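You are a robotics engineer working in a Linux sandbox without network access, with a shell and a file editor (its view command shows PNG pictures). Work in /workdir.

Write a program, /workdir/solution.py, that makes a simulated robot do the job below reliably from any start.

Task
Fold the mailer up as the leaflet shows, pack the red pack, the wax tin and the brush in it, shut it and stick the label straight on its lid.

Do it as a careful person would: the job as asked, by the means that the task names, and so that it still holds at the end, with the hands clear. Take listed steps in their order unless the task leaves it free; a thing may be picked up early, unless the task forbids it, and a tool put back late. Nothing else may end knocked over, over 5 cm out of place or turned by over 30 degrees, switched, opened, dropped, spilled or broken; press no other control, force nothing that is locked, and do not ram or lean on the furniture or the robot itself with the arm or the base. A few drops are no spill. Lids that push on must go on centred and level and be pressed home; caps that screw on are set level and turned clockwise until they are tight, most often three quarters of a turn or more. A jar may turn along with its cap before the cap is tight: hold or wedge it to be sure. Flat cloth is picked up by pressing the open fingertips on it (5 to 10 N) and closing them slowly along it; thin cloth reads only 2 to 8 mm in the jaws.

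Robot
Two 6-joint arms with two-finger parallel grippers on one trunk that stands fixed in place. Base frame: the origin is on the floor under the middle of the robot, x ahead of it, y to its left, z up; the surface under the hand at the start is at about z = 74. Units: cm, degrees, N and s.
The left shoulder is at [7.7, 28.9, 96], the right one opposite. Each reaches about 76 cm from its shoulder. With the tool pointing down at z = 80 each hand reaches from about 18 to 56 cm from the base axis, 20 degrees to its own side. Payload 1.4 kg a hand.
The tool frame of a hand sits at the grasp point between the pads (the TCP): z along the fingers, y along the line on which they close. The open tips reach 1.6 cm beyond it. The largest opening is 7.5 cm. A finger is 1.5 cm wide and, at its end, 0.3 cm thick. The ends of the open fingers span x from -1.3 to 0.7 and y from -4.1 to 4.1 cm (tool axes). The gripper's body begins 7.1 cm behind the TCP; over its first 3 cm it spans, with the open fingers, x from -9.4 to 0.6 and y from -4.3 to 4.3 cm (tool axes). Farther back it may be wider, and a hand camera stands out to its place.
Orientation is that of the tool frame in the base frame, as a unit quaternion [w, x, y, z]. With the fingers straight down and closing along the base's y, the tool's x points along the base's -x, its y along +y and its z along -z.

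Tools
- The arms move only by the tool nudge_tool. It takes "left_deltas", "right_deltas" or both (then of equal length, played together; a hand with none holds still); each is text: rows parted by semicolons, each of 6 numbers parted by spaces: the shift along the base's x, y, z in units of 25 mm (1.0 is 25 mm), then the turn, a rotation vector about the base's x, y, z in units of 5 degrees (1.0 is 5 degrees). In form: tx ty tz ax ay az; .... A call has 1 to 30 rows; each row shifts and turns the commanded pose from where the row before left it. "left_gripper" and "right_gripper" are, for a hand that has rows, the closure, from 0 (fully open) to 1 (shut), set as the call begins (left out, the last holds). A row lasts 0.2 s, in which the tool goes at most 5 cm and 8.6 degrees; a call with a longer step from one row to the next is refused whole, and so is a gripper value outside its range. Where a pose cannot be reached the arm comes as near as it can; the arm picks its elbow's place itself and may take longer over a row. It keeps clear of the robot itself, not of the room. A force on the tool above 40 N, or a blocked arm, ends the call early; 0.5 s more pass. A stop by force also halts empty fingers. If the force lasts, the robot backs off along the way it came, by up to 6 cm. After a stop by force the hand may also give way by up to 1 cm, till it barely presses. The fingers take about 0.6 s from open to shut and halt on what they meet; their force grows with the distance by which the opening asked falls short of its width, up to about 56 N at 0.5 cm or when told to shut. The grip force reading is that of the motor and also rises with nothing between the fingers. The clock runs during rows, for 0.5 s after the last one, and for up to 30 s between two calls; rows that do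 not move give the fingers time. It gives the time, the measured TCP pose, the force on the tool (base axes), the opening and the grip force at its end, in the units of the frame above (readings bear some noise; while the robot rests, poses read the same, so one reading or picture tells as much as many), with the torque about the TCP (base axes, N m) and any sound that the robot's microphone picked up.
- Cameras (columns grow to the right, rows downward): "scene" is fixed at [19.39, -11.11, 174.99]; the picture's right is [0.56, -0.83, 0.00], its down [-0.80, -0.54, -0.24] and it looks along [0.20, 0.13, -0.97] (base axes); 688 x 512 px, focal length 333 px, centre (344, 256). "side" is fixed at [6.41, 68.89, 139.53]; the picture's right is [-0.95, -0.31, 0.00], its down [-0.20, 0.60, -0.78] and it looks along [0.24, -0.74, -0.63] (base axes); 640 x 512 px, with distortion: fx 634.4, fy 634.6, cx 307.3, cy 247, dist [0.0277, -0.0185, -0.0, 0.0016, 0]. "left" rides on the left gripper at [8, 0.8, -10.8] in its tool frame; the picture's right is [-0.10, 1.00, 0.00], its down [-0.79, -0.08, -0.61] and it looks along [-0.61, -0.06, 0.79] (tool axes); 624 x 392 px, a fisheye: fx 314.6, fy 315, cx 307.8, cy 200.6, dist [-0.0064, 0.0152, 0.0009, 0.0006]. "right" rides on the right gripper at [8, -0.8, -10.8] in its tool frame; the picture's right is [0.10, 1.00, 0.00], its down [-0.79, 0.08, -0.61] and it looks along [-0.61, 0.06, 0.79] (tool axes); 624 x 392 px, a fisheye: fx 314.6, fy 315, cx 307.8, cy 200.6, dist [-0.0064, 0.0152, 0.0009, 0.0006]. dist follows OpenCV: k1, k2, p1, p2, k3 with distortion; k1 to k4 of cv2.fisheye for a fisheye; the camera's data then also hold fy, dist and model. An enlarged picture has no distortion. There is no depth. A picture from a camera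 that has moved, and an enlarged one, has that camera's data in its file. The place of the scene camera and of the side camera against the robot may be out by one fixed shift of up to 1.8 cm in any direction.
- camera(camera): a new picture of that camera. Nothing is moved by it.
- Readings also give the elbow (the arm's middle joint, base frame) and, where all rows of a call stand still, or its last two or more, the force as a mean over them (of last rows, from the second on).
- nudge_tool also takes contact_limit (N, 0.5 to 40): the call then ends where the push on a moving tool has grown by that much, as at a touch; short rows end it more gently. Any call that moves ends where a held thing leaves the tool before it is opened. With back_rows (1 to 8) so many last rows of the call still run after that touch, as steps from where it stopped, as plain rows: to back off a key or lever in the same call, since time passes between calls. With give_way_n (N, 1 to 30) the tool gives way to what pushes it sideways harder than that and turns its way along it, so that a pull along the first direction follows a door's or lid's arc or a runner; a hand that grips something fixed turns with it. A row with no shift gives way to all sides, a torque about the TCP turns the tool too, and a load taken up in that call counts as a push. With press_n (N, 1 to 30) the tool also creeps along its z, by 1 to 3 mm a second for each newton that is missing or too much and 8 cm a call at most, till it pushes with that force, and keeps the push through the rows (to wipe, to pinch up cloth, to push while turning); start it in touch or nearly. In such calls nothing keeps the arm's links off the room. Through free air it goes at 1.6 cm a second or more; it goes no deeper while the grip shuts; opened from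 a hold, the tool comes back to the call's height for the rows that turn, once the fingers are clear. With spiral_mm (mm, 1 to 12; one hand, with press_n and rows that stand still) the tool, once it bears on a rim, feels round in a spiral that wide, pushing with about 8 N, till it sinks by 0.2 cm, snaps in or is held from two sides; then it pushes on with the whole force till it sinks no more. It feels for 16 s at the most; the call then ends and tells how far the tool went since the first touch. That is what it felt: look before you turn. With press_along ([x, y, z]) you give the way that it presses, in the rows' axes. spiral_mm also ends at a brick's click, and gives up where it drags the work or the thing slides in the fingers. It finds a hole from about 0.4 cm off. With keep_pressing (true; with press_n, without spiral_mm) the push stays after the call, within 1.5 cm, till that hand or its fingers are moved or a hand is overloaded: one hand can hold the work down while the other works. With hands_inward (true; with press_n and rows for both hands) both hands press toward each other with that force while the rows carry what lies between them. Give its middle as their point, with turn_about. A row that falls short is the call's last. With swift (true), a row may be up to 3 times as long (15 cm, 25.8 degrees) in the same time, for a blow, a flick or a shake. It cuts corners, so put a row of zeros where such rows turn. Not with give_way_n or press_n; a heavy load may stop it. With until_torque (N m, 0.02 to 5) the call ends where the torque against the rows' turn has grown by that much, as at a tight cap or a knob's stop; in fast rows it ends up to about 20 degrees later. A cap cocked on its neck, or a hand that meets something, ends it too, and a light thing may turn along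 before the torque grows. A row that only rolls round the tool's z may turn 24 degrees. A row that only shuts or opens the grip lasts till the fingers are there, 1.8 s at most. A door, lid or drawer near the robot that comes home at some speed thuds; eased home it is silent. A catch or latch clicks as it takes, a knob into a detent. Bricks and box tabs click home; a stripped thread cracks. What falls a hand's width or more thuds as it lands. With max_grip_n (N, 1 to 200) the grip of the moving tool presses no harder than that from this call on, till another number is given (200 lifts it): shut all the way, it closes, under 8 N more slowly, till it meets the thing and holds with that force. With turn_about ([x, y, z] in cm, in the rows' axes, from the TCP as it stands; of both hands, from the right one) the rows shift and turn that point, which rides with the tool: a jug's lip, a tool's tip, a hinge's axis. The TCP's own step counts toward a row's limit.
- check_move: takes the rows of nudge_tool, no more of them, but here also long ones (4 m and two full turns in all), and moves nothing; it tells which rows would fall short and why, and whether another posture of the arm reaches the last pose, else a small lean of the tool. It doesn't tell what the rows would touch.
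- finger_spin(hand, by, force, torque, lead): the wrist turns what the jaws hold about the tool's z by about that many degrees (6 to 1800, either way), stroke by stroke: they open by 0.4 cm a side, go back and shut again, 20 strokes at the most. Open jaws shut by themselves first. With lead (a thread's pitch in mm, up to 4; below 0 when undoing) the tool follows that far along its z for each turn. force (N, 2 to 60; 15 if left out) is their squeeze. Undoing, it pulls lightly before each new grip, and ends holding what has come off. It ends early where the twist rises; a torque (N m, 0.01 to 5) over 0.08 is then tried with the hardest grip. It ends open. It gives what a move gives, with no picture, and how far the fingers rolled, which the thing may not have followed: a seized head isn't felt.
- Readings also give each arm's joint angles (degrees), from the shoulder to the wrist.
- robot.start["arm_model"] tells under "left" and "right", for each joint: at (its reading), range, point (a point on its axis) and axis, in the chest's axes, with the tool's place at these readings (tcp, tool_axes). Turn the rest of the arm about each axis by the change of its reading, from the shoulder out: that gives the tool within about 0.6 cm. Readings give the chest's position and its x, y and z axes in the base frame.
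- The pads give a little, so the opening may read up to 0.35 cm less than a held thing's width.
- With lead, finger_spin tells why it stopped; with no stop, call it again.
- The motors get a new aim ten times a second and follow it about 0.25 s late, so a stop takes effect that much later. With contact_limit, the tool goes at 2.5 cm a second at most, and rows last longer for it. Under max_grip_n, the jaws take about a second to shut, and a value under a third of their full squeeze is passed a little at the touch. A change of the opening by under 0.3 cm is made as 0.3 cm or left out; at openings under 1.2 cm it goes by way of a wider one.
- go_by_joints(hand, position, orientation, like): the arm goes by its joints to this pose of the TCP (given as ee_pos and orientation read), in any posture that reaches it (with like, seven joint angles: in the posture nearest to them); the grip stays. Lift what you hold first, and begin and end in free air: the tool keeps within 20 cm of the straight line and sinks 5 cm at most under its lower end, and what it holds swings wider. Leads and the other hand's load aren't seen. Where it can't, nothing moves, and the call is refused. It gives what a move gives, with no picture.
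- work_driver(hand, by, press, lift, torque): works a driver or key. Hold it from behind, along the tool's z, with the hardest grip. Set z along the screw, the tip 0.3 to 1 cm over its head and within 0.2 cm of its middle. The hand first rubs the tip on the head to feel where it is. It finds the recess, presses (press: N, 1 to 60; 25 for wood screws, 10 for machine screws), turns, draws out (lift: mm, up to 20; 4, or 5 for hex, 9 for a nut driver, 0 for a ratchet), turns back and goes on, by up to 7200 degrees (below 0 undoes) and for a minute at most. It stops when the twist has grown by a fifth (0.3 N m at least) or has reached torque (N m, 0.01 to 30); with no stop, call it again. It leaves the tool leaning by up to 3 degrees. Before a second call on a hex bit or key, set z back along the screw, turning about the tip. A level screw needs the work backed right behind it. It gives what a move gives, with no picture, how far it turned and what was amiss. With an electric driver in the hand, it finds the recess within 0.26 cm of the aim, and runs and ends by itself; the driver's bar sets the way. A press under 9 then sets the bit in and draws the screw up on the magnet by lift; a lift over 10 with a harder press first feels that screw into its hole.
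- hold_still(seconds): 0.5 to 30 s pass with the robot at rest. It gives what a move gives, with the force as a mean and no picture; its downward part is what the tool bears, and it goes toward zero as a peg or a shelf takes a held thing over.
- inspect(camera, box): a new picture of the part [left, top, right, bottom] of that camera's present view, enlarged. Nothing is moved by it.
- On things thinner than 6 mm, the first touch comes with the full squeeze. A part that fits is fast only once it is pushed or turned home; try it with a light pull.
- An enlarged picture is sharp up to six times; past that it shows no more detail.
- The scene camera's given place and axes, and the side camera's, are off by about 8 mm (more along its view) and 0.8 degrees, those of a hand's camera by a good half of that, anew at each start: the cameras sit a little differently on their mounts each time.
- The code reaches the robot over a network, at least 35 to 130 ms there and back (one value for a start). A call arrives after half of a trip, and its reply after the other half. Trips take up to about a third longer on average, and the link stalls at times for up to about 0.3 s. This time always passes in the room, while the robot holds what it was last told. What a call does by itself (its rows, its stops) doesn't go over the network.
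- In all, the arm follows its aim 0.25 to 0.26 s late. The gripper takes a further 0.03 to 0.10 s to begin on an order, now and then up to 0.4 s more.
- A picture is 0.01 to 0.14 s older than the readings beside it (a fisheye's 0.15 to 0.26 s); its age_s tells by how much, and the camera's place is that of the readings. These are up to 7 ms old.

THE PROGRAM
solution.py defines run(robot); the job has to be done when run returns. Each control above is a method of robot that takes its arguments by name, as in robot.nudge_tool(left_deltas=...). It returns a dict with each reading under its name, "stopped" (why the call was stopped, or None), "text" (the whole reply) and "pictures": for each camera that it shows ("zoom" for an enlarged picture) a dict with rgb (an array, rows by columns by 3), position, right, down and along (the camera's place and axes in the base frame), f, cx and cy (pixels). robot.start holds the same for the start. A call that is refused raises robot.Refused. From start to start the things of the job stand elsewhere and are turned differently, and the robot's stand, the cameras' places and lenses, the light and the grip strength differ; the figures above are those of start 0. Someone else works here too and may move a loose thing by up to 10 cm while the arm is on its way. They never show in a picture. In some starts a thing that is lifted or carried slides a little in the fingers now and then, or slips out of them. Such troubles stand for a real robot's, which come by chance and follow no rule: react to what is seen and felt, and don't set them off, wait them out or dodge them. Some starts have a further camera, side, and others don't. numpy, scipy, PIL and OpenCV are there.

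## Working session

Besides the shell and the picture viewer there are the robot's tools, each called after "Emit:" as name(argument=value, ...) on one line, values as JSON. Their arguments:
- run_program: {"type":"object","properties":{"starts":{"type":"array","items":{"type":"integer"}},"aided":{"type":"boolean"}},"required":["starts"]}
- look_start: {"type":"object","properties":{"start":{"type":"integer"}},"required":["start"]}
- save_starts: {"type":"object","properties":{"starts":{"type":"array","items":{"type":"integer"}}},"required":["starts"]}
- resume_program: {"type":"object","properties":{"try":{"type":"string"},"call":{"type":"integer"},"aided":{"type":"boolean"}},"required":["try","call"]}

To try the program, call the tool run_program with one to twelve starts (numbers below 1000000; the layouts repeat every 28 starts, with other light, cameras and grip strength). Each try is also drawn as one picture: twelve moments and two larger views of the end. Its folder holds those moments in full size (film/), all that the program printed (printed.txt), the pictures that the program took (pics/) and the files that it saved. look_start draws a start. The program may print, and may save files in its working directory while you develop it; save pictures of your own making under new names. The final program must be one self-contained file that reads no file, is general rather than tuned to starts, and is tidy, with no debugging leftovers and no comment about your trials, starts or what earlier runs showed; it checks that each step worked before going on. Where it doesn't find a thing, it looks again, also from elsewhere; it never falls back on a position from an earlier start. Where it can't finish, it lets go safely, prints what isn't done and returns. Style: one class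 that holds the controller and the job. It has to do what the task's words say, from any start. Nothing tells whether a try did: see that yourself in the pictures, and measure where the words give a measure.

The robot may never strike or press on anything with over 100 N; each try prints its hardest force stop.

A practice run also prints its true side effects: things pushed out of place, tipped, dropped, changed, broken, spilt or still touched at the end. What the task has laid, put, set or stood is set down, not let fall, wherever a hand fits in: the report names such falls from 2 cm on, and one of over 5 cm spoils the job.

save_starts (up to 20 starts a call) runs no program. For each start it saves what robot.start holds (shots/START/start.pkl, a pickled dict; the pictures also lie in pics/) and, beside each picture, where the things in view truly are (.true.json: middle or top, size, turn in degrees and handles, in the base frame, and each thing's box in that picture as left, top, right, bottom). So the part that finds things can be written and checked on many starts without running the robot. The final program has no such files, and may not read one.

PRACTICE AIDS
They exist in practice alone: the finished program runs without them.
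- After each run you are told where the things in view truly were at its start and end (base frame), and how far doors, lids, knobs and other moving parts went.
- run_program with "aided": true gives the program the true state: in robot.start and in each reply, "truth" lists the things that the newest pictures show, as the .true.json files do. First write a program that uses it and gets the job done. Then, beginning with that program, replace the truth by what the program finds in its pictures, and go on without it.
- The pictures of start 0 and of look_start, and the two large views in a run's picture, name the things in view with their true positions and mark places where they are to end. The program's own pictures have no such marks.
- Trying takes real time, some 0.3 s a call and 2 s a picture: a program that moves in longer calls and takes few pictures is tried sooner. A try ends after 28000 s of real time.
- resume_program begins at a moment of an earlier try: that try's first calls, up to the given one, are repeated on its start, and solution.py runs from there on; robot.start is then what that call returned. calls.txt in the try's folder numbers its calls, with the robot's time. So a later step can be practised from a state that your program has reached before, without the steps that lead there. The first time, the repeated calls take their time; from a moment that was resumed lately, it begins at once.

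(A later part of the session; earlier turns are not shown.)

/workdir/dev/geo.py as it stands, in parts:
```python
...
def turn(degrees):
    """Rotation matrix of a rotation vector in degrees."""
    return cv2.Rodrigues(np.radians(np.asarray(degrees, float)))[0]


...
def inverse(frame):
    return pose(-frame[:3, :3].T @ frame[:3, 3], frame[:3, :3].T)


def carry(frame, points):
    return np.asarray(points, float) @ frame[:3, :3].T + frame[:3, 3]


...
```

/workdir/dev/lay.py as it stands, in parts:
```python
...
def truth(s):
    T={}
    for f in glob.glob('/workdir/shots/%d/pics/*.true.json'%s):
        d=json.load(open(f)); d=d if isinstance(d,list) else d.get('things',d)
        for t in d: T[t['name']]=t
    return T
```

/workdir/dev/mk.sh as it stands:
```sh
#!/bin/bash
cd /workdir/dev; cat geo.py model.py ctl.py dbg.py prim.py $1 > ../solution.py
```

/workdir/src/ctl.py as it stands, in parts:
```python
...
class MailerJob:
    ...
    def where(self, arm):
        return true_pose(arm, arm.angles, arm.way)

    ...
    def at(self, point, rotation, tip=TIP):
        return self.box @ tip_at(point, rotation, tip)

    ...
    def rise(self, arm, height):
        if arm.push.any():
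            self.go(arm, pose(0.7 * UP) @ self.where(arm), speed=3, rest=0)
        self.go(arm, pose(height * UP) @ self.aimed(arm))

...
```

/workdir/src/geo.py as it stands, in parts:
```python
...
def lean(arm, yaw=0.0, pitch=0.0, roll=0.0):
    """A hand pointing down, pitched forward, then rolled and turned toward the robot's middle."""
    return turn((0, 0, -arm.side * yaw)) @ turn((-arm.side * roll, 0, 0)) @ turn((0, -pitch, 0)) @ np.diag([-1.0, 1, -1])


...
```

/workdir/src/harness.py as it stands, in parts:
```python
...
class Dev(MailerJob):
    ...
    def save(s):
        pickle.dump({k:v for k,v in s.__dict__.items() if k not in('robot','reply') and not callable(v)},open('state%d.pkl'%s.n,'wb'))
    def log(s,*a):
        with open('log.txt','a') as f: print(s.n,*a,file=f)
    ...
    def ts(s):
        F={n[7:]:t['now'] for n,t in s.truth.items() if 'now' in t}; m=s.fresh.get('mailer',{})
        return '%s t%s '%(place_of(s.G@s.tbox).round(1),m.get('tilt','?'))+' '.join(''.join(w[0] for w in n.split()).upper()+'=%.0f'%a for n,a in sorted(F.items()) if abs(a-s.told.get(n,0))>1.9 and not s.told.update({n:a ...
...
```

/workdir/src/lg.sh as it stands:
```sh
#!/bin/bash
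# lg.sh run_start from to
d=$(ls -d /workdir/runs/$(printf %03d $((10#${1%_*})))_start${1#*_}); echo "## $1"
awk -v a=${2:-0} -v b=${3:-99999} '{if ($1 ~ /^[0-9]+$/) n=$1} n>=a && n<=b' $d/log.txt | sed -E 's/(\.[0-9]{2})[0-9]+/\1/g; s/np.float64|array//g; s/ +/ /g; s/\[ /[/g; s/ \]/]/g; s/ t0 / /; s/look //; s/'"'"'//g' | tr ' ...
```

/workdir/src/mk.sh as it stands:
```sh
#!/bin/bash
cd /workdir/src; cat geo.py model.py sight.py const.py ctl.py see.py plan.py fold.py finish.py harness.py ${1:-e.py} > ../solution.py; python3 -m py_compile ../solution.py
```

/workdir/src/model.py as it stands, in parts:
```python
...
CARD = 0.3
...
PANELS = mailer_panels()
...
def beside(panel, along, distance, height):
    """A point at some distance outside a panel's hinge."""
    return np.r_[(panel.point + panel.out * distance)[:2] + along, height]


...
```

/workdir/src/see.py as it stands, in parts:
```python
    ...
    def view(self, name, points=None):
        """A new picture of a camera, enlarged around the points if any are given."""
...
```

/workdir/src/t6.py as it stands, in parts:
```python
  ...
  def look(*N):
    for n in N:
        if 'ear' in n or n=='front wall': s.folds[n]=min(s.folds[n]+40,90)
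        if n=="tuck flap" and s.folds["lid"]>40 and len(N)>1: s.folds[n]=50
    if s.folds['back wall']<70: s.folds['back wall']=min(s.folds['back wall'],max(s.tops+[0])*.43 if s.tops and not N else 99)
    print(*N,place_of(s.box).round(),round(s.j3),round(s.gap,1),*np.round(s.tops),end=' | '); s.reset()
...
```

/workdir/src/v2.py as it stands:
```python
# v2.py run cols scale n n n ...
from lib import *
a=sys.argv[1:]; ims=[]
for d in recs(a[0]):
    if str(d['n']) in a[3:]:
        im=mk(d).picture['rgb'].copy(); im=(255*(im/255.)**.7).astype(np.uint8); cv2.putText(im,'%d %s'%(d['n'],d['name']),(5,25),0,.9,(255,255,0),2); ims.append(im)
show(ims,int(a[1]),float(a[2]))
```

Emit:
resume_program(try="120_start4", call=405, aided=true)

```text
start 4: the program ran to its end; ended at 1158 s after 298 calls; force stops 0; side effects: none; picture: runs/123_start4/film.png
truly, at the start (base frame, cm): mailer middle [38.9, 7.8, 74.1], turned -74.0 degrees; red pack middle [50.3, -21.3, 74.8], turned -92.0 degrees; mailer inside top [39.3, 7.9, 74.3], turned -74.0 degrees; wax tin middle [29.3, -23.0, 74.8], turned 146.0 degrees; brush middle [60.6, -28.9, 74.9], turned 119.0 degrees; label middle [44.7, 39.6, 81.5], turned -124.0 degrees; mailer front wall middle [30.4, 5.4, 74.1], turned to 0.0 degrees (shut 90.0, open 0.0); mailer left front ear middle [27.3, 16.9, 74.1], turned to -0.0 degrees (shut 90.0, open 0.0); mailer left outer wall middle [35.3, 20.3, 74.1], turned to -0.0 degrees (shut 90.0, open 0.0); mailer left wall top middle [34.4, 23.6, 74.1], turned to 0.0 degrees (shut 90.0, open 0.0); mailer back wall middle [47.4, 10.2, 74.1], turned to -0.0 degrees (shut 90.0, open 0.0); mailer left inner wall middle [33.5, 26.9, 74.1], turned to 0.0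 degrees (shut 90.0, open 0.0); mailer left back ear middle [43.9, 21.7, 74.1], turned to 0.0 degrees (shut 90.0, open 0.0); mailer right front ear middle [33.8, -6.1, 74.1], turned to -0.0 degrees (shut 90.0, open 0.0); mailer right outer wall middle [42.4, -4.7, 74.1], turned to -0.0 degrees (shut 90.0, open 0.0); mailer right wall top middle [43.4, -8.1, 74.1], turned to 0.0 degrees (shut 90.0, open 0.0)
truly, at the end (base frame, cm): mailer middle [41.5, 9.1, 76.3], turned -88.0 degrees; red pack middle [61.8, -41.7, 74.8], turned -102.0 degrees; mailer inside top [41.9, 9.1, 76.4], turned -88.0 degrees; wax tin middle [51.9, -41.9, 74.8], turned 128.0 degrees; brush middle [60.6, -28.9, 74.9], turned 119.0 degrees; label middle [44.7, 39.5, 81.5], turned -124.0 degrees; mailer left inner wall middle [41.0, 28.5, 80.9], turned to 0.7 degrees (shut 90.0, open 0.0); mailer left wall top middle [41.1, 25.1, 80.0], turned to 0.9 degrees (shut 90.0, open 0.0); mailer left front ear middle [37.4, 17.4, 81.7], turned to 91.4 degrees (shut 90.0, open 0.0); mailer left outer wall middle [41.2, 21.8, 79.2], turned to 1.1 degrees (shut 90.0, open 0.0); mailer left back ear middle [47.6, 17.5, 82.1], turned to 94.2 degrees (shut 90.0, open 0.0); mailer right inner wall middle [41.9, -6.4, 78.7], turned to 66.0 degrees (shut 90.0, open 0.0); mailer left lid wing middle [55.9, 18.6, 86.2], turned to 0.1 degrees (shut 90.0, open 0.0); mailer right wall top middle [41.9, -7.0, 75.5], turned to 28.7 degrees (shut 90.0, open 0.0); label feeder middle [48.1, 37.3, 77.7], turned -124.0 degrees; mailer right front ear middle [37.9, -1.1, 77.6], turned to 88.7 degrees (shut 90.0, open 0.0)
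truly, parts that move: mailer front wall turns from 90 (shut) to 0 (open) degrees: 0 at the start, 0 to 141.1 on the way, 77.8 at the end; mailer left front ear turns from 90 (shut) to 0 (open) degrees: -0 at the start, -12.7 to 172 on the way, 91.4 at the end; mailer left outer wall turns from 90 (shut) to 0 (open) degrees: -0 at the start, -0 to 8.5 on the way, 1.1 at the end; mailer left wall top turns from 90 (shut) to 0 (open) degrees: 0 at the start, 0 to 0.9 on the way, 0.9 at the end; mailer back wall turns from 90 (shut) to 0 (open) degrees: -0 at the start, -0.1 to 89.3 on the way, 40.9 at the end; mailer left inner wall turns from 90 (shut) to 0 (open) degrees: 0 at the start, 0 to 0.7 on the way, 0.7 at the end; mailer left back ear turns from 90 (shut) to 0 (open) degrees: 0 at the start, 0 to 172 on the way, 94.2 at the end; mailer right front ear turns from 90 (shut) to 0 (open) degrees: -0 at the start, -12.7 to 172 on the way, 88.7 at the end
FAILED RuntimeError('too many troubles') [('go', 2070), ('retry', 1275), ('look', 2042), ('look', 985), ('_init', 2061)]
{'nudge_tool': 663.4, 'inspect': 7.4, 'camera': 35.5, 'go_by_joints': 40.4, 'tr': 5} 12
```

```bash
cd /workdir/src; ./lg.sh 123_4 | cut -c1-5000
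```

```text
## 123_4
411 [42.5 1.3 0.8] |415 level -3.84|415 held left 0.2|421 [41.8 1.5 1.8] BW=43 LBE=88|425 level 41.0|425 held right 0.2|432 [40.5 1.3 2.8] BW=86 RBE=89|432 miss 87 1.61|436 [40.4 1.3 1.8] BW=89|436 miss 88.61 -0.79|443 held left 0.2|450 [40.4 1.3 1.8] LFE=91|459 curled 0.2 0.0 [40.5 1.4 1.8] LBE=90 RFE=94 RIW=64 ROW=90 RWT=65|476 held right 1.4|477 squeezed 0.93|481 no click 0.2 0.9 [40.9 1.9 2.8] FW=81 RFE=90 RIW=119 RWT=61|485 held right 1.38|486 squeezed 0.9|490 no click 0.2 0.88 [40.9 1.9 2.8] |494 held right 1.27|495 squeezed 0.88|499 no click 0.2 0.88 [40.8 1.9 2.8] RIW=115 RWT=65|508 [40.9 1.5 2.8] FW=78 RIW=70 ROW=52 RWT=35|521 held right 1.38|522 squeezed 0.9|526 no click 0.2 0.88 [41.1 2.2 3.8] FW=81 RIW=119 ROW=90 RWT=61|530 held right 1.3|531 squeezed 0.9|535 no click 0.2 0.88 [41.1 2.3 3.8] |539 held right 1.15|540 squeezed 0.88|544 no click 0.2 0.88 [41.1 2.3 3.8] t1 RIW=115 RWT=65|553 [41.1 1.8 3.8] t1 BW=87 FW=78 RIW=72 ROW=52 RWT=35|567 held right 1.3|568 squeezed 0.95|572 no click 0.2 0.9 [41.3 2.7 4.8] t1 FW=81 RIW=119 ROW=90 RWT=61|576 held right 1.3|577 squeezed 0.9|581 no click 0.2 0.9 [41.2 2.6 4.8] t1 |585 held right 0.97|586 squeezed 0.88|590 no click 0.2 0.88 [41.2 2.6 4.8] t1 RIW=114 RWT=66|599 [41.3 2.1 3.8] t2 FW=78 RIW=72 ROW=52 RWT=35|612 held right 1.32|613 squeezed 0.93|617 no click 0.2 0.9 [41.3 3.2 4.8] t1 FW=81 RIW=119 ROW=90 RWT=61|621 held right 1.35|622 squeezed 0.9|626 no click 0.2 0.9 [41.3 3.1 4.8] t1 RIW=116 RWT=63|630 held right 1.12|631 squeezed 0.88|635 no click 0.2 0.88 [41.2 3.1 4.8] t1 RIW=114 RWT=65|644 [41.4 2.5 3.8] t3 BW=84 FW=78 RIW=72 ROW=52 RWT=35 ERR [0.2 0.5 0.5]| Trouble the right side is not locked fold_right_side|655 [41. 2.5 4.8] BW=42 RWT?76/35 RIW?25/72|661 [41.5 4.3 2.8] ROW=44 RWT?77/35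 RIW?25/71|664 level 50.87|664 held left 0.2|670 [40.4 4.6 1.8] BW=62 RWT?77/35 RIW?25/71|675 level 50.0|675 held right 1.8| Trouble the right hand does not hold what it should take_ear| Trouble the mailer cannot be made out look| Trouble the mailer cannot be made out look| Trouble the mailer cannot be made out look|
```

```bash
cd /workdir/src && cat > t16.py <<'EOF'
import re,sys,glob
for d in sorted(glob.glob('/workdir/runs/%s_start*'%sys.argv[1]),key=lambda d:int(d.split('start')[1])):
    S={};o=[];on=False;k=0
    for l in open(d+'/log.txt'):
        for a,b in re.findall(r' ([A-Z]+)=(-?\d+)',l): S[a]=b
        if ' miss ' in l: on=True;k=0
        if on:
            w=l.split()
            if w[1] in('look','curled','no'): o.append('%s%s %s/%s'%(w[0],w[1][0],S.get('FW'),S.get('BW'))+(' T'+S.get('RWT','') if w[1]=='no' else '')); k+=w[1]=='no'
            elif w[1]=='held' and w[2]=='left': o.append('h'+w[3])
            elif 'click' in l: o.append('CLICK'); on=False
            if k>2: on=False; o.append('...')
    print(d.split('start')[1],':',', '.join(o)[:420])
EOF
python3 t16.py 120; sed -n '/^PANELS/,/^}/p;/^def make_panels/,/^PANELS/p' model.py | head -50; python3 v2.py 123_4 3 0.7 448 449 450 480 481 506
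```

```text
0 : 606l 80/92, 622l 80/92, h0.22, 634l 87/92, 643c 87/92, 658n 87/92 T32, 666n 87/92 T32, 674l 87/92, 684c 87/92, 701n 87/92 T34, ..., 789l 80/92, 793l 80/92, 823l 80/47, 844l 80/47, 850l 80/47, h0.22, 859l 80/65, 871l 80/88, 875l 80/88, 889l 80/90, h0.22, 902l 80/90, 914c 80/90, 931n 80/90 T34, 939n 80/90 T34, 947n 80/90 T34, ...
1 : 533l 81/87, h0.22, 544l 81/87, 554c 81/87, CLICK
2 : 525l 78/92, 539l 78/92, h0.23, 551l 83/92, 562c 83/92, 582n 83/92 T60, 589n 83/92 T60, 596n 83/92 T60, ..., 750l 78/47, 756l 78/47, h0.2, 768l 78/65, 778l 78/89, 782l 78/89, 786l 78/89, 790l 78/86, 820l 78/54, 838l 78/54, 844l 78/46, h0.2, 853l 78/62, 863l 78/84, 867l 78/89, 880l 78/89, h0.23, 894l 84/89, 903c 84/89, 919n 84/89 T30, 927l 84/89, 937c 84/89, 953n 84/89 T30, 961n 84/89 T30, ...
4 : 438l 78/90, 454l 78/90, h0.23, 465l 78/90, 476c 78/90, 498n 81/90 T60, 506l 81/90, 521n 81/90 T60, 528n 81/90 T60, ..., 699l 79/88, h0.2, 710l 85/44, 722c 85/44, 740n 85/44 T34, 751l 85/44, 763c 85/44, 779n 85/44 T34, 789l 85/44, 801c 85/44, 818n 85/44 T34, ...
5 : 437l 83/90, 454l 83/90, h0.23, 468l 83/90, 478c 83/90, CLICK
6 : 420l 81/86, h0.22, 431l 85/86, 440c 85/86, 457n 85/86 T70, 465l 85/86, CLICK
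7 : 390l 80/89, 403l 80/89, h0.24, 414l 87/89, 426c 87/89, 447n 87/89 T74, CLICK
8 : 568l 90/87, h0.19, 580l 83/87, 590c 83/87, 609n 83/87 T79, 617l 83/87, CLICK
10 : 349l 82/89, 353l 82/89, 366l 82/89, h0.21, 378l 85/89, 387c 85/89, CLICK
11 : 420l 83/91, 424l 83/91, 440l 83/91, h0.2, 453l 85/91, 462c 85/43, CLICK
14 : 613l 79/92, 617l 79/92, 630l 84/92, h0.25, 643l 84/92, 653c 84/92, CLICK
19 : 511l 80/92, 515l 80/92, 533l 90/92, h0.25, 547l 87/92, 558c 87/92, CLICK
PANELS = mailer_panels()


@lru_cache(4096)
def hinge_motion(name, angle):
    return about(PANELS[name].point, PANELS[name].axis * angle)


def panel_frame(name, folds):
    """The motion that takes a panel from the flat blank to where the folds put it."""
    return np.eye(4) if name is None else panel_frame(PANELS[name].parent, folds) @ hinge_motion(name, folds.get(name, 0.0))


def beside(panel, along, distance, height):
    """A point at some distance outside a panel's hinge."""
    return np.r_[(panel.point + panel.out * distance)[:2] + along, height]


def block(xs, ys, zs):
    return np.array(np.meshgrid(xs, ys, zs), float).reshape(3, -1).T


@lru_cache(None)
def panel_points(name, step=0.7):
    """Points all over a panel of the flat blank."""
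    outline = PANELS[name].outline
    rim = [np.linspace(a, b, int(np.linalg.norm(b - a) / step) + 2) for a, b in zip(outline, np.roll(outline, 1, 0))]
    grid = block(*(np.arange(low, high, 1.5 * step) for low, high in zip(outline.min(0), outline.max(0))), 0)[:, :2]
    inner = [p for p in grid if cv2.pointPolygonTest(outline.astype(np.float32), tuple(p), False) > 0]
    return np.insert(np.vstack(rim + inner), 2, CARD / 2, 1)


@lru_cache(None)
def hand_parts(side, width):
    """Convex pieces of a hand in its tool frame; the first two are the fingertips."""
    cuts = ((1.55, -1.0, 0.3), (0, -1.8, 0.6), (-3, -5.2, 1.6), (-5.5, -9.5, 2.4))
    parts = [np.vstack([block((heel, 0.5), (k * width / 2, k * (width / 2 + thick)), z) for z, heel, thick in pair])
             for pair in zip(cuts, cuts[1:]) for k in (1, -1)]
    parts += [block((-9.4, 0.6), (-4.3, 4.3), (-10.5, -5.5)), block((-7, -2), (-5.25 - width / 2, 0), (-7.5, -5)),
              block((-7.2, -1.6), (-2.8, 2.8), (-21, -10.5)), block((-2, 9), (-1.5, 1.5), (-13.5, -11.5)),
              block((7.5, 10.5), (0.8 * side - 1.5, 0.8 * side + 1.5), (-13.5, -10.5))]
    return [ConvexHull(part) for part in parts]


def hand_gaps(side, tool, width, points, first=0):
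    """About how far each of the points is from the hand; below zero where it lies inside."""
    local = carry(inverse(tool), points)
    return np.min([(part.equations[:, :3] @ local.T + part.equations[:, 3:]).max(0) for part in hand_parts(side, round(width, 1))[first:]], 0)
```

View /workdir/tmp/a.png

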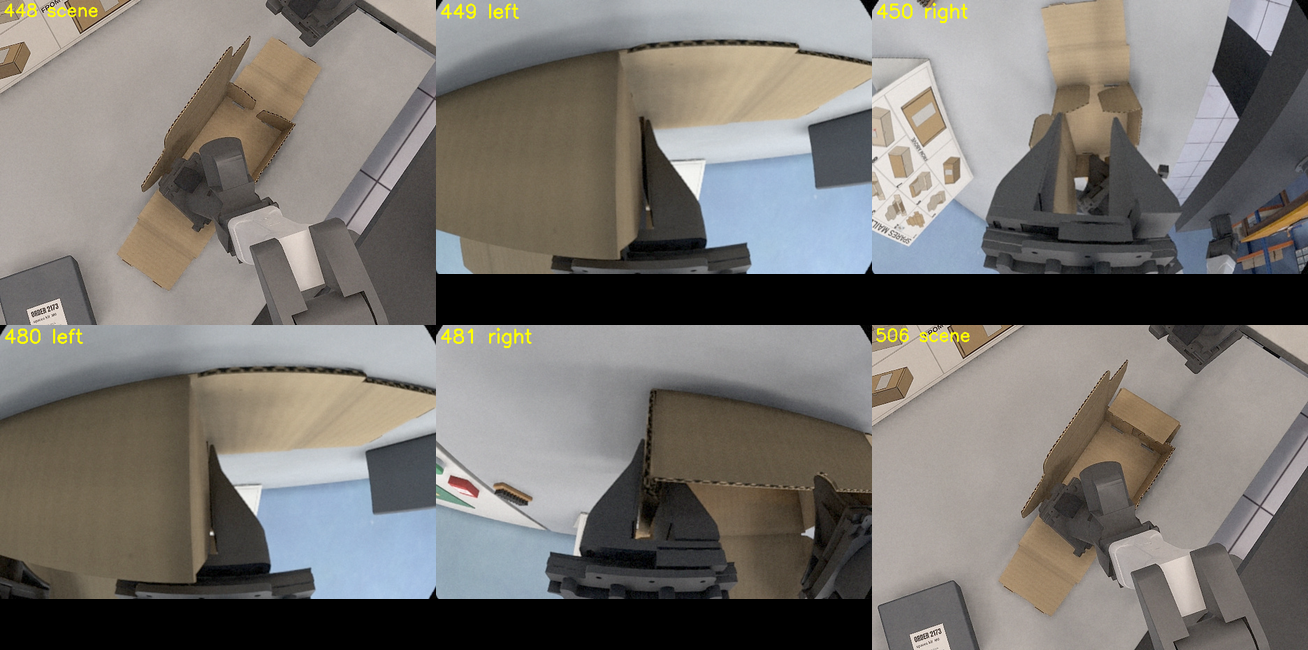

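```bash
cd /workdir/src && ls ../runs/120_start4 | grep -v state | head -20; for n in 0 1 2 4 5 6 7 8 10 11 14 19; do echo $n $(grep -A1 " stood" ../runs/120_start$n/log.txt | sed -E 's/\[[^]]*\]//' | cut -c1-60 | tr '\n' '|') $(grep -oh "front wall turns.*on the way" ../runs/120_start$n/*.txt | cut -c60-100|head -1); done; sed -n '/^def mailer_panels/,/^PANELS/p' model.py
```

```text
calls.txt
film
film.png
log.txt
pics
printed.txt
solution.py
start.pkl
views.pkl
0 436 stood 8.9 34 4.18 7.36 t0 FW=26 LBE=100|446 look t0 LBE=92|--|477 stood 7.4 34 4.22 7.4 t0 FW=95 LBE=108|487 look t0 FW=63 LBE=92|--|515 stood 7.7 34 4.14 7.33 t0 FW=108 LBE=102|525 look t0 FW=80 LBE=92|
1 348 stood 7.4 34 7.39 4.19 t0 FW=104 RBE=111|358 look t0 BW=28 FW=62 RBE=94|--|426 stood 7.6 34 7.39 4.24 t0 BW=36 FW=109 RBE=110|436 look t0 BW=34 FW=81 LFE=-4 RBE=94 RFE=-4|
2 392 stood 7.1 34 4.22 7.33 t0 FW=92 LBE=102|402 look t0 FW=63 LBE=94|416 stood 7.3 31 4.22 7.4 t0 FW=99 LBE=102|426 look t0 FW=78 LBE=94|
4 314 stood 8.9 34 4.22 7.35 t0 FW=47|324 look t0 FW=41|341 stood 7.5 31 4.22 7.4 t0 FW=99|351 look t0 FW=78|
5 298 stood 8.8 34 7.33 4.22 t0 FW=49|308 look t0 FW=43|321 stood 7.8 34 4.18 7.37 t0 FW=105|331 look t0 FW=61|343 stood 8.0 34 7.37 4.18 t0 FW=114|353 look t0 FW=83 LFE=-6 RFE=-6|
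6 294 stood 7.6 34 4.18 7.39 t0 FW=106|304 look t0 FW=62|316 stood 7.3 34 4.16 7.37 t0 FW=104|326 look t0 FW=81|
7 302 stood 7.6 34 4.15 7.42 t0 FW=108|312 look t0 FW=80|
8 351 stood 8.1 34 7.36 4.16 t0 BW=33 RBE=103|361 look t0 RBE=94|--|391 stood 8.4 34 7.33 4.16 t0 FW=49 RBE=109|401 look t0 BW=31 FW=43 RBE=94|--|435 stood 7.4 34 7.42 4.16 t0 FW=101 RBE=102|445 look t0 BW=34 FW=75 RBE=94|
10 239 stood 7.7 34 4.21 7.41 t0 FW=112|249 look t0 FW=82 LFE=-6 RFE=-6|
11 286 stood 8.5 34 4.14 7.34 t0 FW=46|296 look t0 FW=41|308 stood 7.9 34 4.14 7.36 t0 FW=106|318 look t0 FW=61|330 stood 8.2 28 4.16 7.39 t0 FW=113|340 look t0 FW=83 LFE=-6 RFE=-6|
14 466 stood 8.0 34 4.24 7.35 t0 BW=41 FW=55 LBE=104|476 look t0 BW=38 FW=44 LBE=94|--|502 stood 7.8 31 4.2 7.37 t0 FW=106 LBE=103|512 look t0 FW=79 LBE=94|
19 347 stood 7.3 34 4.19 7.41 t0 FW=94 LBE=111|357 look t0 FW=72 LBE=94|371 stood 7.9 28 4.19 7.38 t0 FW=107 LBE=107|381 look t0 FW=80 LBE=94|
def mailer_panels():
    """The blank in its own frame (x toward the lid, y to the left): parent, hinge and outline of each panel.

    The base's hinge is its rear edge, about which the lid's weight can tip it up.
    """
    panels = {}

    def add(name, parent, out, distance, outline):
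        out = vec(*out, 0)
        panels[name] = SimpleNamespace(parent=parent, out=out, axis=np.cross(out, UP), point=out * distance + UP * CARD / 2,
                                       outline=np.array(outline, float), length=(np.array(outline) @ out[:2]).max() - distance)

    def whole(half):
        return half + [(x, -y) for x, y in half[::-1]]

    add("base", None, (-1, 0), -5.65, whole([(-5.65, 9.82), (5.65, 9.82)]))
    add("front wall", "base", (-1, 0), 5.65, whole([(-10.9, 0.3), (-11.3, 0.9), (-11.9, 1.15), (-11.9, 9.5), (-5.65, 9.5)]))
    add("back wall", "base", (1, 0), 5.65, whole([(5.65, 9.5), (11.95, 9.5)]))
    add("lid", "back wall", (1, 0), 11.95, whole([(11.95, 8.7), (22.6, 8.7)]))
    add("tuck flap", "lid", (1, 0), 22.6, whole([(22.6, 8.15), (26, 8.15), (27.1, 7.85), (27.95, 7.05), (28.3, 5.9)]))
    for hand, side in zip(HANDS, (1, -1)):
        ear = np.array([(5.95, 9.5), (5.95, 14.2), (6.3, 14.65), (10.2, 14.65), (11.5, 12.3), (11.75, 9.5)])
        for name, parent, distance, outline in (
                ("front ear", "front wall", 9.5, ear * (-1, 1)), ("back ear", "back wall", 9.5, ear),
                ("outer wall", "base", 9.82, [(-5.75, 9.82), (-5.75, 16.13), (5.75, 16.13), (5.75, 9.82)]),
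                ("wall top", hand + " outer wall", 16.13, [(-5.35, 16.13), (-5.32, 16.8), (5.32, 16.8), (5.35, 16.13)]),
                ("inner wall", hand + " wall top", 16.8, [(-5.32, 16.8), (-5.05, 22.8), (5.05, 22.8), (5.32, 16.8)]),
                ("lid wing", "lid", 8.7, [(12.2, 8.7), (12.5, 10.3), (13.4, 11.7), (14.7, 12.9), (16.6, 14), (20.2, 14), (21.9, 8.7)])):
            add(hand + " " + name, parent, (0, side), distance, np.multiply(outline, (1, side)))
    return panels


PANELS = mailer_panels()
```

```bash
cd /workdir/src && cat > e1.py <<'EOF'
def go(robot):
    s=Dev(robot,resume=('120_start10',239)); self=s; arm=s.right; other=s.left; panel=PANELS['front wall']
    def spot(x, z, tilt, finger=3.75):
        return self.at(beside(panel, (0, 3 * arm.side), x, z + CARD), turn((0, tilt, 0)) @ lean(arm, 90, 28), (0.5, -arm.side * finger, 1.6))
    def pk(t):
        s.view('scene'); s.view('right'); W=inverse(s.box)@s.where(arm)
        s.log(t,arm.width,s.ts(),s.truth['mailer front wall']['now'],[(carry(W,(0.5,k*arm.side*arm.width/2,1.6))+(5.65,0,0))[::2].round(1) for k in (1,-1)],s.reply['right_force'],s.reply['right_finger_force']); s.save()
    landed,top=7.7,34
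    pk('a')
    self.go(arm, spot(-landed, -0.1, top, -3), 2, (5, 0, -24), 6, max_grip_n=25); pk('b')
    self.rise(other, 9); pk('c')
    for width in (5, landed - 3.6):
        self.go(arm, spot(-landed, -0.1, top - 2, -width / 2), 2, (5, 0, -24), width, rest=4); pk('d')
    for tilt in (26,20):
        self.go(arm, spot(-landed, -0.1, tilt, -width / 2), 2, (3, 0, -24), width, rest=4); pk('e')
    self.go(arm, spot(-landed, -0.1, 22, -3.75), 4, 10, 7.5); pk('f')
    self.go(arm, [spot(0.5, 4, 20), spot(2, 4.5, 0), spot(2, 9, 0)], 6)
    s.look('front wall')
EOF
./mk.sh e1.py
```

```text
(no output)
```

Emit:
resume_program(try="120_start10", call=239, aided=true)

```text
start 10: the program ran to its end; ended at 441 s after 28 calls; force stops 0; side effects: none; picture: runs/124_start10/film.png
truly, at the start (base frame, cm): mailer middle [37.6, 3.1, 74.1], turned -97.0 degrees; red pack middle [46.6, -30.0, 74.8], turned 35.0 degrees; mailer inside top [38.0, 3.0, 74.3], turned -97.0 degrees; wax tin middle [57.7, -20.4, 74.8], turned 163.0 degrees; brush middle [27.5, -32.6, 74.9], turned 102.0 degrees; label middle [33.6, 40.3, 81.5], turned -107.0 degrees; mailer front wall middle [28.9, 4.1, 74.1], turned to 0.0 degrees (shut 90.0, open 0.0); mailer right inner wall middle [35.2, -16.7, 74.1], turned to 0.0 degrees (shut 90.0, open 0.0); mailer left front ear middle [30.4, 16.0, 74.1], turned to -0.0 degrees (shut 90.0, open 0.0); mailer right wall top middle [35.6, -13.3, 74.1], turned to 0.0 degrees (shut 90.0, open 0.0); mailer left outer wall middle [39.1, 16.0, 74.1], turned to -0.0 degrees (shut 90.0, open 0.0); mailer right outer wall middle [36.0, -9.8, 74.1], turned to -0.0 degrees (shut 90.0, open 0.0); mailer left wall top middle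 [39.6, 19.4, 74.1], turned to 0.0 degrees (shut 90.0, open 0.0); mailer right front ear middle [27.5, -7.8, 74.1], turned to -0.0 degrees (shut 90.0, open 0.0); mailer back wall middle [46.3, 2.0, 74.1], turned to -0.0 degrees (shut 90.0, open 0.0); mailer left back ear middle [47.6, 13.9, 74.1], turned to 0.0 degrees (shut 90.0, open 0.0)
truly, at the end (base frame, cm): mailer middle [40.9, 1.7, 74.2], turned -96.0 degrees; red pack middle [46.6, -30.0, 74.8], turned 35.0 degrees; mailer inside top [41.3, 1.7, 74.3], turned -96.0 degrees; wax tin middle [57.7, -20.4, 74.8], turned 163.0 degrees; brush middle [27.5, -32.6, 74.9], turned 102.0 degrees; label middle [33.6, 40.3, 81.5], turned -107.0 degrees; mailer front wall middle [35.1, 2.3, 77.3], turned to 87.6 degrees (shut 90.0, open 0.0); mailer left back ear middle [50.4, 10.1, 76.6], turned to 94.5 degrees (shut 90.0, open 0.0); mailer left front ear middle [35.8, 14.3, 77.1], turned to -11.7 degrees (shut 90.0, open 0.0); mailer left outer wall middle [42.2, 14.7, 74.2], turned to 0.0 degrees (shut 90.0, open 0.0); mailer right front ear middle [33.4, -9.5, 77.1], turned to -11.7 degrees (shut 90.0, open 0.0); mailer left wall top middle [42.6, 18.1, 74.2], turned to 0.2 degrees (shut 90.0, open 0.0); mailer left inner wall middle [42.9, 21.6, 74.2], turned to 0.0 degrees (shut 90.0, open 0.0); mailer right outer wall middle [39.6, -11.2, 74.2], turned to 0.0 degrees (shut 90.0, open 0.0); mailer right back ear middle [48.6, -8.4, 76.7], turned to 93.6 degrees (shut 90.0, open 0.0); mailer back wall middle [49.7, 0.9, 74.2], turned to -0.0 degrees (shut 90.0, open 0.0)
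truly, parts that move: mailer front wall turns from 90 (shut) to 0 (open) degrees: 0 at the start, 0 to 149.8 on the way, 87.6 at the end; mailer right inner wall turns from 90 (shut) to 0 (open) degrees: 0 at the start, 0 to 0 on the way, -0 at the end; mailer left front ear turns from 90 (shut) to 0 (open) degrees: -0 at the start, -32.2 to -0 on the way, -11.7 at the end; mailer right wall top turns from 90 (shut) to 0 (open) degrees: 0 at the start, 0 to 0.3 on the way, 0.3 at the end; mailer left outer wall turns from 90 (shut) to 0 (open) degrees: -0 at the start, -0 to -0 on the way, 0 at the end; mailer right outer wall turns from 90 (shut) to 0 (open) degrees: -0 at the start, -0 to -0 on the way, 0 at the end; mailer left wall top turns from 90 (shut) to 0 (open) degrees: 0 at the start, 0 to 0.2 on the way, 0.2 at the end; mailer right front ear turns from 90 (shut) to 0 (open) degrees: -0 at the start, -32.2 to -0 on the way, -11.7 at the end
{'camera': 11.2, 'nudge_tool': 24.3, 'inspect': 0.5} 2
```

```bash
cd /workdir/src; ./lg.sh 124_10 | tr '|' '\n' | cut -c1-200
```

```text
## 124_10
241 a 7.41 [41.5 2.1 -5.5] 112.5 [([7.7, -0.1]), ([1.5, 3.9])] [-3.7, -0.8, 26.5] 0.0
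244 b 5.95 [41.5 2.1 -5.5] FW=126 LFE=-5 126.1 [([7.7, -0.2]), ([2.8, 3.1])] [-12.2, -2.4, 23.9] 0.1
248 c 5.93 [41.5 2.1 -5.5] LFE=-1 126.4 [([7.7, -0.2]), ([2.8, 3.1])] [-11.3, -1.8, 25.4] 0.0
251 d 5.02 [41.5 2.1 -5.5] FW=138 LFE=-7 RFE=-7 138.1 [([7.8, -0.1]), ([3.6, 2.6])] [1.7, 1.9, 20.7] 0.0
254 d 4.19 [41.5 2.1 -5.5] FW=145 LFE=-24 RFE=-24 145.3 [([7.4, -0.1]), ([3.9, 2.2])] [-7.2, -1.0, 23.4] 4.5
257 e 4.16 [41.5 2.1 -5.5] LFE=-28 RFE=-28 147.2 [([7.3, -0.]), ([3.6, 1.9])] [3.6, 1.0, 20.5] 3.7
260 e 4.19 [41.5 2.1 -5.5] FW=150 LFE=-32 RFE=-32 149.8 [([7.3, 0.1]), ([3.5, 1.7])] [3.7, 0.4, 19.9] 5.0
263 f 7.46 [41.5 2.1 -5.5] FW=106 LFE=-12 RFE=-12 105.5 [([7.4, 0.2]), ([0.5, 3.])] [5.6, 2.7, 7.7] 0.1
267 [41.4 1.9 -5.5] FW=88
```

```bash
cd /workdir/src && sed -i "s/('120_start10',239)); self=s; arm=s.right; other=s.left/('120_start6',294)); self=s; arm=s.left; other=s.right/; s/landed,top=7.7,34/landed,top=7.6,34/; s/s.view('right')/s.view('left')/; s/'right_/'left_/g; s/for tilt in (26,20)/for tilt in (20,12)/" e1.py; ./mk.sh e1.py
```

```text
(no output)
```

Emit:
resume_program(try="120_start6", call=294, aided=true)

```text
start 6: the program ran to its end; ended at 530 s after 3 calls; force stops 1, the hardest at 40 N; side effects: so mailer is still touched; so mailer front is still touched; picture: runs/125_start6/film.png
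truly, at the start (base frame, cm): mailer middle [43.1, 3.5, 74.1], turned -115.0 degrees; red pack middle [37.4, -36.6, 74.8], turned -68.0 degrees; mailer inside top [43.4, 3.3, 74.3], turned -115.0 degrees; wax tin middle [61.2, -28.1, 74.8], turned -71.0 degrees; brush middle [52.3, -29.5, 74.9], turned -58.0 degrees; label middle [54.4, 32.4, 81.5], turned -73.0 degrees; mailer front wall middle [35.1, 7.2, 74.1], turned to 0.0 degrees (shut 90.0, open 0.0); mailer right inner wall middle [34.7, -14.6, 74.1], turned to 0.0 degrees (shut 90.0, open 0.0); mailer left front ear middle [40.2, 18.0, 74.1], turned to -0.0 degrees (shut 90.0, open 0.0); mailer right wall top middle [36.2, -11.5, 74.1], turned to 0.0 degrees (shut 90.0, open 0.0); mailer right front ear middle [30.2, -3.8, 74.1], turned to -0.0 degrees (shut 90.0, open 0.0); mailer right outer wall middle [37.6, -8.3, 74.1], turned to -0.0 degrees (shut 90.0, open 0.0); mailer left outer wall middle [48.5, 15.3, 74.1], turned to -0.0 degrees (shut 90.0, open 0.0); mailer right back ear middle [45.9, -11.0, 74.1], turned to 0.0 degrees (shut 90.0, open 0.0); mailer left wall top middle [50.0, 18.4, 74.1], turned to 0.0 degrees (shut 90.0, open 0.0); mailer back wall middle [51.1, -0.2, 74.1], turned to -0.0 degrees (shut 90.0, open 0.0)
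truly, at the end (base frame, cm): mailer middle [42.2, 2.9, 74.1], turned -94.0 degrees; red pack middle [37.4, -36.6, 74.8], turned -68.0 degrees; mailer inside top [42.6, 2.9, 74.3], turned -94.0 degrees; wax tin middle [61.2, -28.1, 74.8], turned -71.0 degrees; brush middle [52.3, -29.5, 74.9], turned -58.0 degrees; label middle [54.4, 32.4, 81.5], turned -73.0 degrees; mailer left outer wall middle [43.1, 15.9, 74.2], turned to 0.2 degrees (shut 90.0, open 0.0); mailer front wall middle [37.3, 3.3, 77.2], turned to 105.1 degrees (shut 90.0, open 0.0); mailer left front ear middle [38.1, 15.2, 77.1], turned to -0.4 degrees (shut 90.0, open 0.0); mailer left wall top middle [43.3, 19.4, 74.2], turned to 0.2 degrees (shut 90.0, open 0.0); mailer left back ear middle [51.4, 11.7, 76.7], turned to 92.8 degrees (shut 90.0, open 0.0); mailer right front ear middle [36.5, -8.7, 77.1], turned to 0.0 degrees (shut 90.0, open 0.0); mailer left inner wall middle [43.5, 22.8, 74.2], turned to -0.0 degrees (shut 90.0, open 0.0); mailer right outer wall middle [41.2, -10.0, 74.2], turned to 0.2 degrees (shut 90.0, open 0.0); mailer back wall middle [50.9, 2.3, 74.2], turned to 0.0 degrees (shut 90.0, open 0.0); mailer right back ear middle [50.1, -7.0, 76.7], turned to 93.2 degrees (shut 90.0, open 0.0)
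truly, parts that move: mailer front wall turns from 90 (shut) to 0 (open) degrees: 0 at the start, 0 to 110.5 on the way, 105.1 at the end; mailer right inner wall turns from 90 (shut) to 0 (open) degrees: 0 at the start, 0 to 0.1 on the way, 0.1 at the end; mailer left front ear turns from 90 (shut) to 0 (open) degrees: -0 at the start, -0.4 to -0 on the way, -0.4 at the end; mailer right wall top turns from 90 (shut) to 0 (open) degrees: 0 at the start, -0.1 to 0.3 on the way, 0.2 at the end; mailer right front ear turns from 90 (shut) to 0 (open) degrees: -0 at the start, -0 to -0 on the way, 0 at the end; mailer right outer wall turns from 90 (shut) to 0 (open) degrees: -0 at the start, -0 to 0.2 on the way, 0.2 at the end; mailer left outer wall turns from 90 (shut) to 0 (open) degrees: -0 at the start, -0 to 0.2 on the way, 0.2 at the end; mailer right back ear turns from 90 (shut) to 0 (open) degrees: 0 at the start, 0 to 169.8 on the way, 93.2 at the end
FAILED Trouble('stopped in row 2 (left hand): the force on the tool passed its limit at 40 N (the readings are from after the stop); the commanded pose is now the measured one') [('go', 2077), ('go', 936), ('move', 787), ('play', 803), ('send', 2055), ('send', 762)]
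{'camera': 1.7, 'nudge_tool': 1.4, 'tr': 1} 1
```

```bash
cd /workdir/src; ./lg.sh 125_6 | tr '|' '\n' | cut -c1-200
```

```text
## 125_6
296 a 4.18 [41.3 3.1 -3.8] 105.9 [([9.3, -0.2]), ([5.2, -0.])] [-2.4, 2.5, 26.4] 0.1
 Trouble stopped in row 2 (left hand): the force on the tool passed its limit at 40 N (the readings are from send
297 STOP 98.0 54.0 [<module>, run, go, go, move]
```

```bash
cd /workdir/src && sed -i "s/arm=s.left; other=s.right/arm=s.right; other=s.left/; s/s.view('left')/s.view('right')/; s/'left_/'right_/g" e1.py; ./mk.sh e1.py
```

```text
(no output)
```

Emit:
resume_program(try="120_start6", call=294, aided=true)

```text
start 6: the program ran to its end; ended at 552 s after 28 calls; force stops 0; side effects: none; picture: runs/126_start6/film.png
truly, at the start (base frame, cm): mailer middle [43.1, 3.5, 74.1], turned -115.0 degrees; red pack middle [37.4, -36.6, 74.8], turned -68.0 degrees; mailer inside top [43.4, 3.3, 74.3], turned -115.0 degrees; wax tin middle [61.2, -28.1, 74.8], turned -71.0 degrees; brush middle [52.3, -29.5, 74.9], turned -58.0 degrees; label middle [54.4, 32.4, 81.5], turned -73.0 degrees; mailer front wall middle [35.1, 7.2, 74.1], turned to 0.0 degrees (shut 90.0, open 0.0); mailer right inner wall middle [34.7, -14.6, 74.1], turned to 0.0 degrees (shut 90.0, open 0.0); mailer left front ear middle [40.2, 18.0, 74.1], turned to -0.0 degrees (shut 90.0, open 0.0); mailer right wall top middle [36.2, -11.5, 74.1], turned to 0.0 degrees (shut 90.0, open 0.0); mailer right front ear middle [30.2, -3.8, 74.1], turned to -0.0 degrees (shut 90.0, open 0.0); mailer right outer wall middle [37.6, -8.3, 74.1], turned to -0.0 degrees (shut 90.0, open 0.0); mailer left outer wall middle [48.5, 15.3, 74.1], turned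 to -0.0 degrees (shut 90.0, open 0.0); mailer right back ear middle [45.9, -11.0, 74.1], turned to 0.0 degrees (shut 90.0, open 0.0); mailer left wall top middle [50.0, 18.4, 74.1], turned to 0.0 degrees (shut 90.0, open 0.0); mailer back wall middle [51.1, -0.2, 74.1], turned to -0.0 degrees (shut 90.0, open 0.0)
truly, at the end (base frame, cm): mailer middle [41.9, 2.7, 74.2], turned -93.0 degrees; red pack middle [37.4, -36.6, 74.8], turned -68.0 degrees; mailer inside top [42.3, 2.7, 74.3], turned -93.0 degrees; wax tin middle [61.2, -28.1, 74.8], turned -71.0 degrees; brush middle [52.3, -29.5, 74.9], turned -58.0 degrees; label middle [54.4, 32.4, 81.5], turned -73.0 degrees; mailer front wall middle [36.0, 3.1, 77.3], turned to 84.1 degrees (shut 90.0, open 0.0); mailer left back ear middle [51.1, 11.6, 76.7], turned to 92.8 degrees (shut 90.0, open 0.0); mailer left front ear middle [36.5, 15.1, 77.1], turned to -3.5 degrees (shut 90.0, open 0.0); mailer left outer wall middle [42.7, 15.7, 74.2], turned to 0.1 degrees (shut 90.0, open 0.0); mailer right front ear middle [35.1, -8.9, 77.1], turned to -3.5 degrees (shut 90.0, open 0.0); mailer left wall top middle [42.9, 19.2, 74.2], turned to 0.2 degrees (shut 90.0, open 0.0); mailer left inner wall middle [43.1, 22.6, 74.2], turned to -0.0 degrees (shut 90.0, open 0.0); mailer right outer wall middle [41.2, -10.2, 74.2], turned to 0.1 degrees (shut 90.0, open 0.0); mailer back wall middle [50.7, 2.2, 74.2], turned to -0.0 degrees (shut 90.0, open 0.0); mailer right back ear middle [50.0, -7.1, 76.7], turned to 93.2 degrees (shut 90.0, open 0.0)
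truly, parts that move: mailer front wall turns from 90 (shut) to 0 (open) degrees: 0 at the start, 0 to 142.7 on the way, 84.1 at the end; mailer right inner wall turns from 90 (shut) to 0 (open) degrees: 0 at the start, 0 to 0 on the way, 0 at the end; mailer left front ear turns from 90 (shut) to 0 (open) degrees: -0 at the start, -17.1 to -0 on the way, -3.5 at the end; mailer right wall top turns from 90 (shut) to 0 (open) degrees: 0 at the start, 0 to 0.2 on the way, 0.2 at the end; mailer right front ear turns from 90 (shut) to 0 (open) degrees: -0 at the start, -17.1 to -0 on the way, -3.5 at the end; mailer right outer wall turns from 90 (shut) to 0 (open) degrees: -0 at the start, -0 to 0.2 on the way, 0.1 at the end; mailer left outer wall turns from 90 (shut) to 0 (open) degrees: -0 at the start, -0 to 0.1 on the way, 0.1 at the end; mailer right back ear turns from 90 (shut) to 0 (open) degrees: 0 at the start, 0 to 93.2 on the way, 93.2 at the end
{'camera': 10.9, 'nudge_tool': 22.4, 'inspect': 0.5} 2
```

```bash
cd /workdir/src; ./lg.sh 126_6 | tr '|' '\n' | cut -c1-200; sed -n '293,302p' ../runs/120_start6/calls.txt | cut -c1-60,200-420
```

```text
## 126_6
296 a 7.39 [41.3 3.1 -3.8] 105.9 [([7.5, -0.3]), ([1.3, 3.8])] [-3.9, -0.2, 24.2] 0.0
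299 b 5.85 [41.3 3.1 -3.8] FW=120 120.1 [([7.7, -0.2]), ([2.8, 2.9])] [-8.8, -0.1, 23.8] 0.0
303 c 5.85 [41.3 3.1 -3.8] 120.1 [([7.7, -0.3]), ([2.8, 2.9])] [-9.2, 0.1, 25.1] 0.0
306 d 4.91 [41.3 3. -3.8] FW=132 131.8 [([7.7, -0.2]), ([3.5, 2.4])] [2.4, 2.2, 19.8] 0.0
309 d 4.05 [41.4 3. -2.8] FW=142 LFE=-14 RFE=-14 141.7 [([7.5, -0.2]), ([4. , 1.9])] [-7.6, 0.6, 23.6] 4.0
312 e 4.05 [41.4 3. -2.8] LFE=-17 RFE=-17 142.7 [([6.8, -0.1]), ([3. , 1.4])] [3.3, 1.1, 20.5] 4.3
315 e 4.03 [41.4 3. -2.8] 142.2 [([6.2, -0.1]), ([2.3, 1.])] [2.2, 2.1, 19.4] 3.7
318 f 7.46 [41.4 3. -2.8] FW=92 LFE=-4 RFE=-4 91.9 [([6.3, 0.1]), ([-0.5, 3.1])] [-7.6, -1.9, 10.8] 0.0
322 [41.2 2.8 -2.8] FW=84

293 528.0 s camera
294 528.2 s camera
295 529.9 s nudge_tool
296 532.7 s nudge_tool
297 534.5 s nudge_tool
298 536.4 s nudge_tool
299 538.2 s nudge_tool
300 540.7 s nudge_tool
301 543.5 s nudge_tool
302 543.7 s inspect
```

```bash
cd /workdir/src && cat > e1.py <<'EOF'
def go(robot):
    s=Dev(robot,resume=('120_start6',294)); self=s; arm=s.right; other=s.left; panel=PANELS['front wall']
    def spot(x, z, tilt, finger=3.75):
        return self.at(beside(panel, (0, 3 * arm.side), x, z + CARD), turn((0, tilt, 0)) @ lean(arm, 90, 28), (0.5, -arm.side * finger, 1.6))
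    def pk(t):
        W=inverse(s.box)@s.where(arm)
        s.log(t,arm.width,s.truth['mailer front wall']['now'],[(carry(W,(0.5,k*arm.side*arm.width/2,1.6))+(5.65,0,0))[::2].round(1) for k in (1,-1)],s.reply['right_force'],s.reply['right_finger_force'])
    landed,top=7.6,34
    self.go(arm, spot(-landed, -0.1, top, -3), 2, (5, 0, -24), 6, max_grip_n=25); pk('b')
    self.rise(other, 9); pk('c')
    for width in (5, landed - 3.6):
        self.go(arm, spot(-landed, -0.1, top - 2, -width / 2), 2, (5, 0, -24), width, rest=4); pk('d')
    self.go(arm, spot(-landed, -0.1, 22, -3.75), 4, 10, 7.5); s.view('scene'); pk('f')
    self.go(arm, [spot(0.5, 4, 20), spot(2, 4.5, 0), spot(2, 9, 0)], 6); pk('g')
    s.look('front wall')
EOF
./mk.sh e1.py; cat t14.py; ./lg.sh 120_6 290 330
```

```text
from lib import *
import re
for r in sys.argv[1:]:
    d=rundir(r); print('#',r,end=' '); last={h:np.zeros(6) for h in HANDS}
    for n in sorted(int(re.findall(r'state(\d+)',f)[0]) for f in glob.glob(d+'/state*.pkl')):
        S=pickle.load(open(d+'/state%d.pkl'%n,'rb'))
        for h,a in S['arms'].items():
            e=difference(chain(a,a.angles)[0],chain(a,a.aim)[0])
            if not a.push.any() and chain(a,a.angles)[0][2,3]>88 and np.abs((e-last[h])/np.repeat([1,3.5],3)).max()>1: print(n,h[0],e.round(1),a.adrift,end='|'); last[h]=e
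    print()
## 120_6
294 stood 7.6 34 4.18 7.39 [41.3 3.1 -3.8] FW=106|304 [41.8 2.5 -0.8] FW=62|316 stood 7.3 34 4.16 7.37 [41.9 2.5 -0.8] FW=104|326 [41.8 2.3 -0.8] FW=81|330 held right 0.24|
```

Emit:
resume_program(try="120_start6", call=294, aided=true)

```text
start 6: the program ran to its end; ended at 544 s after 11 calls; force stops 0; side effects: none; picture: runs/127_start6/film.png
truly, at the start (base frame, cm): mailer middle [43.1, 3.5, 74.1], turned -115.0 degrees; red pack middle [37.4, -36.6, 74.8], turned -68.0 degrees; mailer inside top [43.4, 3.3, 74.3], turned -115.0 degrees; wax tin middle [61.2, -28.1, 74.8], turned -71.0 degrees; brush middle [52.3, -29.5, 74.9], turned -58.0 degrees; label middle [54.4, 32.4, 81.5], turned -73.0 degrees; mailer front wall middle [35.1, 7.2, 74.1], turned to 0.0 degrees (shut 90.0, open 0.0); mailer right inner wall middle [34.7, -14.6, 74.1], turned to 0.0 degrees (shut 90.0, open 0.0); mailer left front ear middle [40.2, 18.0, 74.1], turned to -0.0 degrees (shut 90.0, open 0.0); mailer right wall top middle [36.2, -11.5, 74.1], turned to 0.0 degrees (shut 90.0, open 0.0); mailer right front ear middle [30.2, -3.8, 74.1], turned to -0.0 degrees (shut 90.0, open 0.0); mailer right outer wall middle [37.6, -8.3, 74.1], turned to -0.0 degrees (shut 90.0, open 0.0); mailer left outer wall middle [48.5, 15.3, 74.1], turned to -0.0 degrees (shut 90.0, open 0.0); mailer right back ear middle [45.9, -11.0, 74.1], turned to 0.0 degrees (shut 90.0, open 0.0); mailer left wall top middle [50.0, 18.4, 74.1], turned to 0.0 degrees (shut 90.0, open 0.0); mailer back wall middle [51.1, -0.2, 74.1], turned to -0.0 degrees (shut 90.0, open 0.0)
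truly, at the end (base frame, cm): mailer middle [42.5, 2.4, 74.2], turned -92.0 degrees; red pack middle [37.4, -36.6, 74.8], turned -68.0 degrees; mailer inside top [42.9, 2.4, 74.3], turned -92.0 degrees; wax tin middle [61.2, -28.1, 74.8], turned -71.0 degrees; brush middle [52.3, -29.5, 74.9], turned -58.0 degrees; label middle [54.4, 32.4, 81.5], turned -73.0 degrees; mailer front wall middle [35.4, 2.6, 76.9], turned to 61.9 degrees (shut 90.0, open 0.0); mailer left back ear middle [51.4, 11.5, 76.7], turned to 92.8 degrees (shut 90.0, open 0.0); mailer left outer wall middle [42.9, 15.4, 74.2], turned to 0.0 degrees (shut 90.0, open 0.0); mailer left front ear middle [35.8, 14.6, 76.8], turned to 1.0 degrees (shut 90.0, open 0.0); mailer right front ear middle [35.1, -9.4, 76.8], turned to 1.0 degrees (shut 90.0, open 0.0); mailer left wall top middle [43.0, 18.9, 74.2], turned to 0.2 degrees (shut 90.0, open 0.0); mailer left inner wall middle [43.0, 22.3, 74.2], turned to -0.0 degrees (shut 90.0, open 0.0); mailer right outer wall middle [42.1, -10.6, 74.2], turned to 0.0 degrees (shut 90.0, open 0.0); mailer back wall middle [51.3, 2.1, 74.2], turned to -0.0 degrees (shut 90.0, open 0.0); mailer right back ear middle [50.9, -7.2, 76.7], turned to 93.2 degrees (shut 90.0, open 0.0)
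truly, parts that move: mailer front wall turns from 90 (shut) to 0 (open) degrees: 0 at the start, 0 to 141.9 on the way, 61.9 at the end; mailer right inner wall turns from 90 (shut) to 0 (open) degrees: 0 at the start, 0 to 0 on the way, 0 at the end; mailer left front ear turns from 90 (shut) to 0 (open) degrees: -0 at the start, -14.5 to 1 on the way, 1 at the end; mailer right wall top turns from 90 (shut) to 0 (open) degrees: 0 at the start, 0 to 0.2 on the way, 0.2 at the end; mailer right front ear turns from 90 (shut) to 0 (open) degrees: -0 at the start, -14.5 to 1 on the way, 1 at the end; mailer right outer wall turns from 90 (shut) to 0 (open) degrees: -0 at the start, -0 to 0.2 on the way, 0 at the end; mailer left outer wall turns from 90 (shut) to 0 (open) degrees: -0 at the start, -0 to -0 on the way, 0 at the end; mailer right back ear turns from 90 (shut) to 0 (open) degrees: 0 at the start, 0 to 93.2 on the way, 93.2 at the end
{'nudge_tool': 15.8, 'camera': 1.8, 'inspect': 0.5} 1
```

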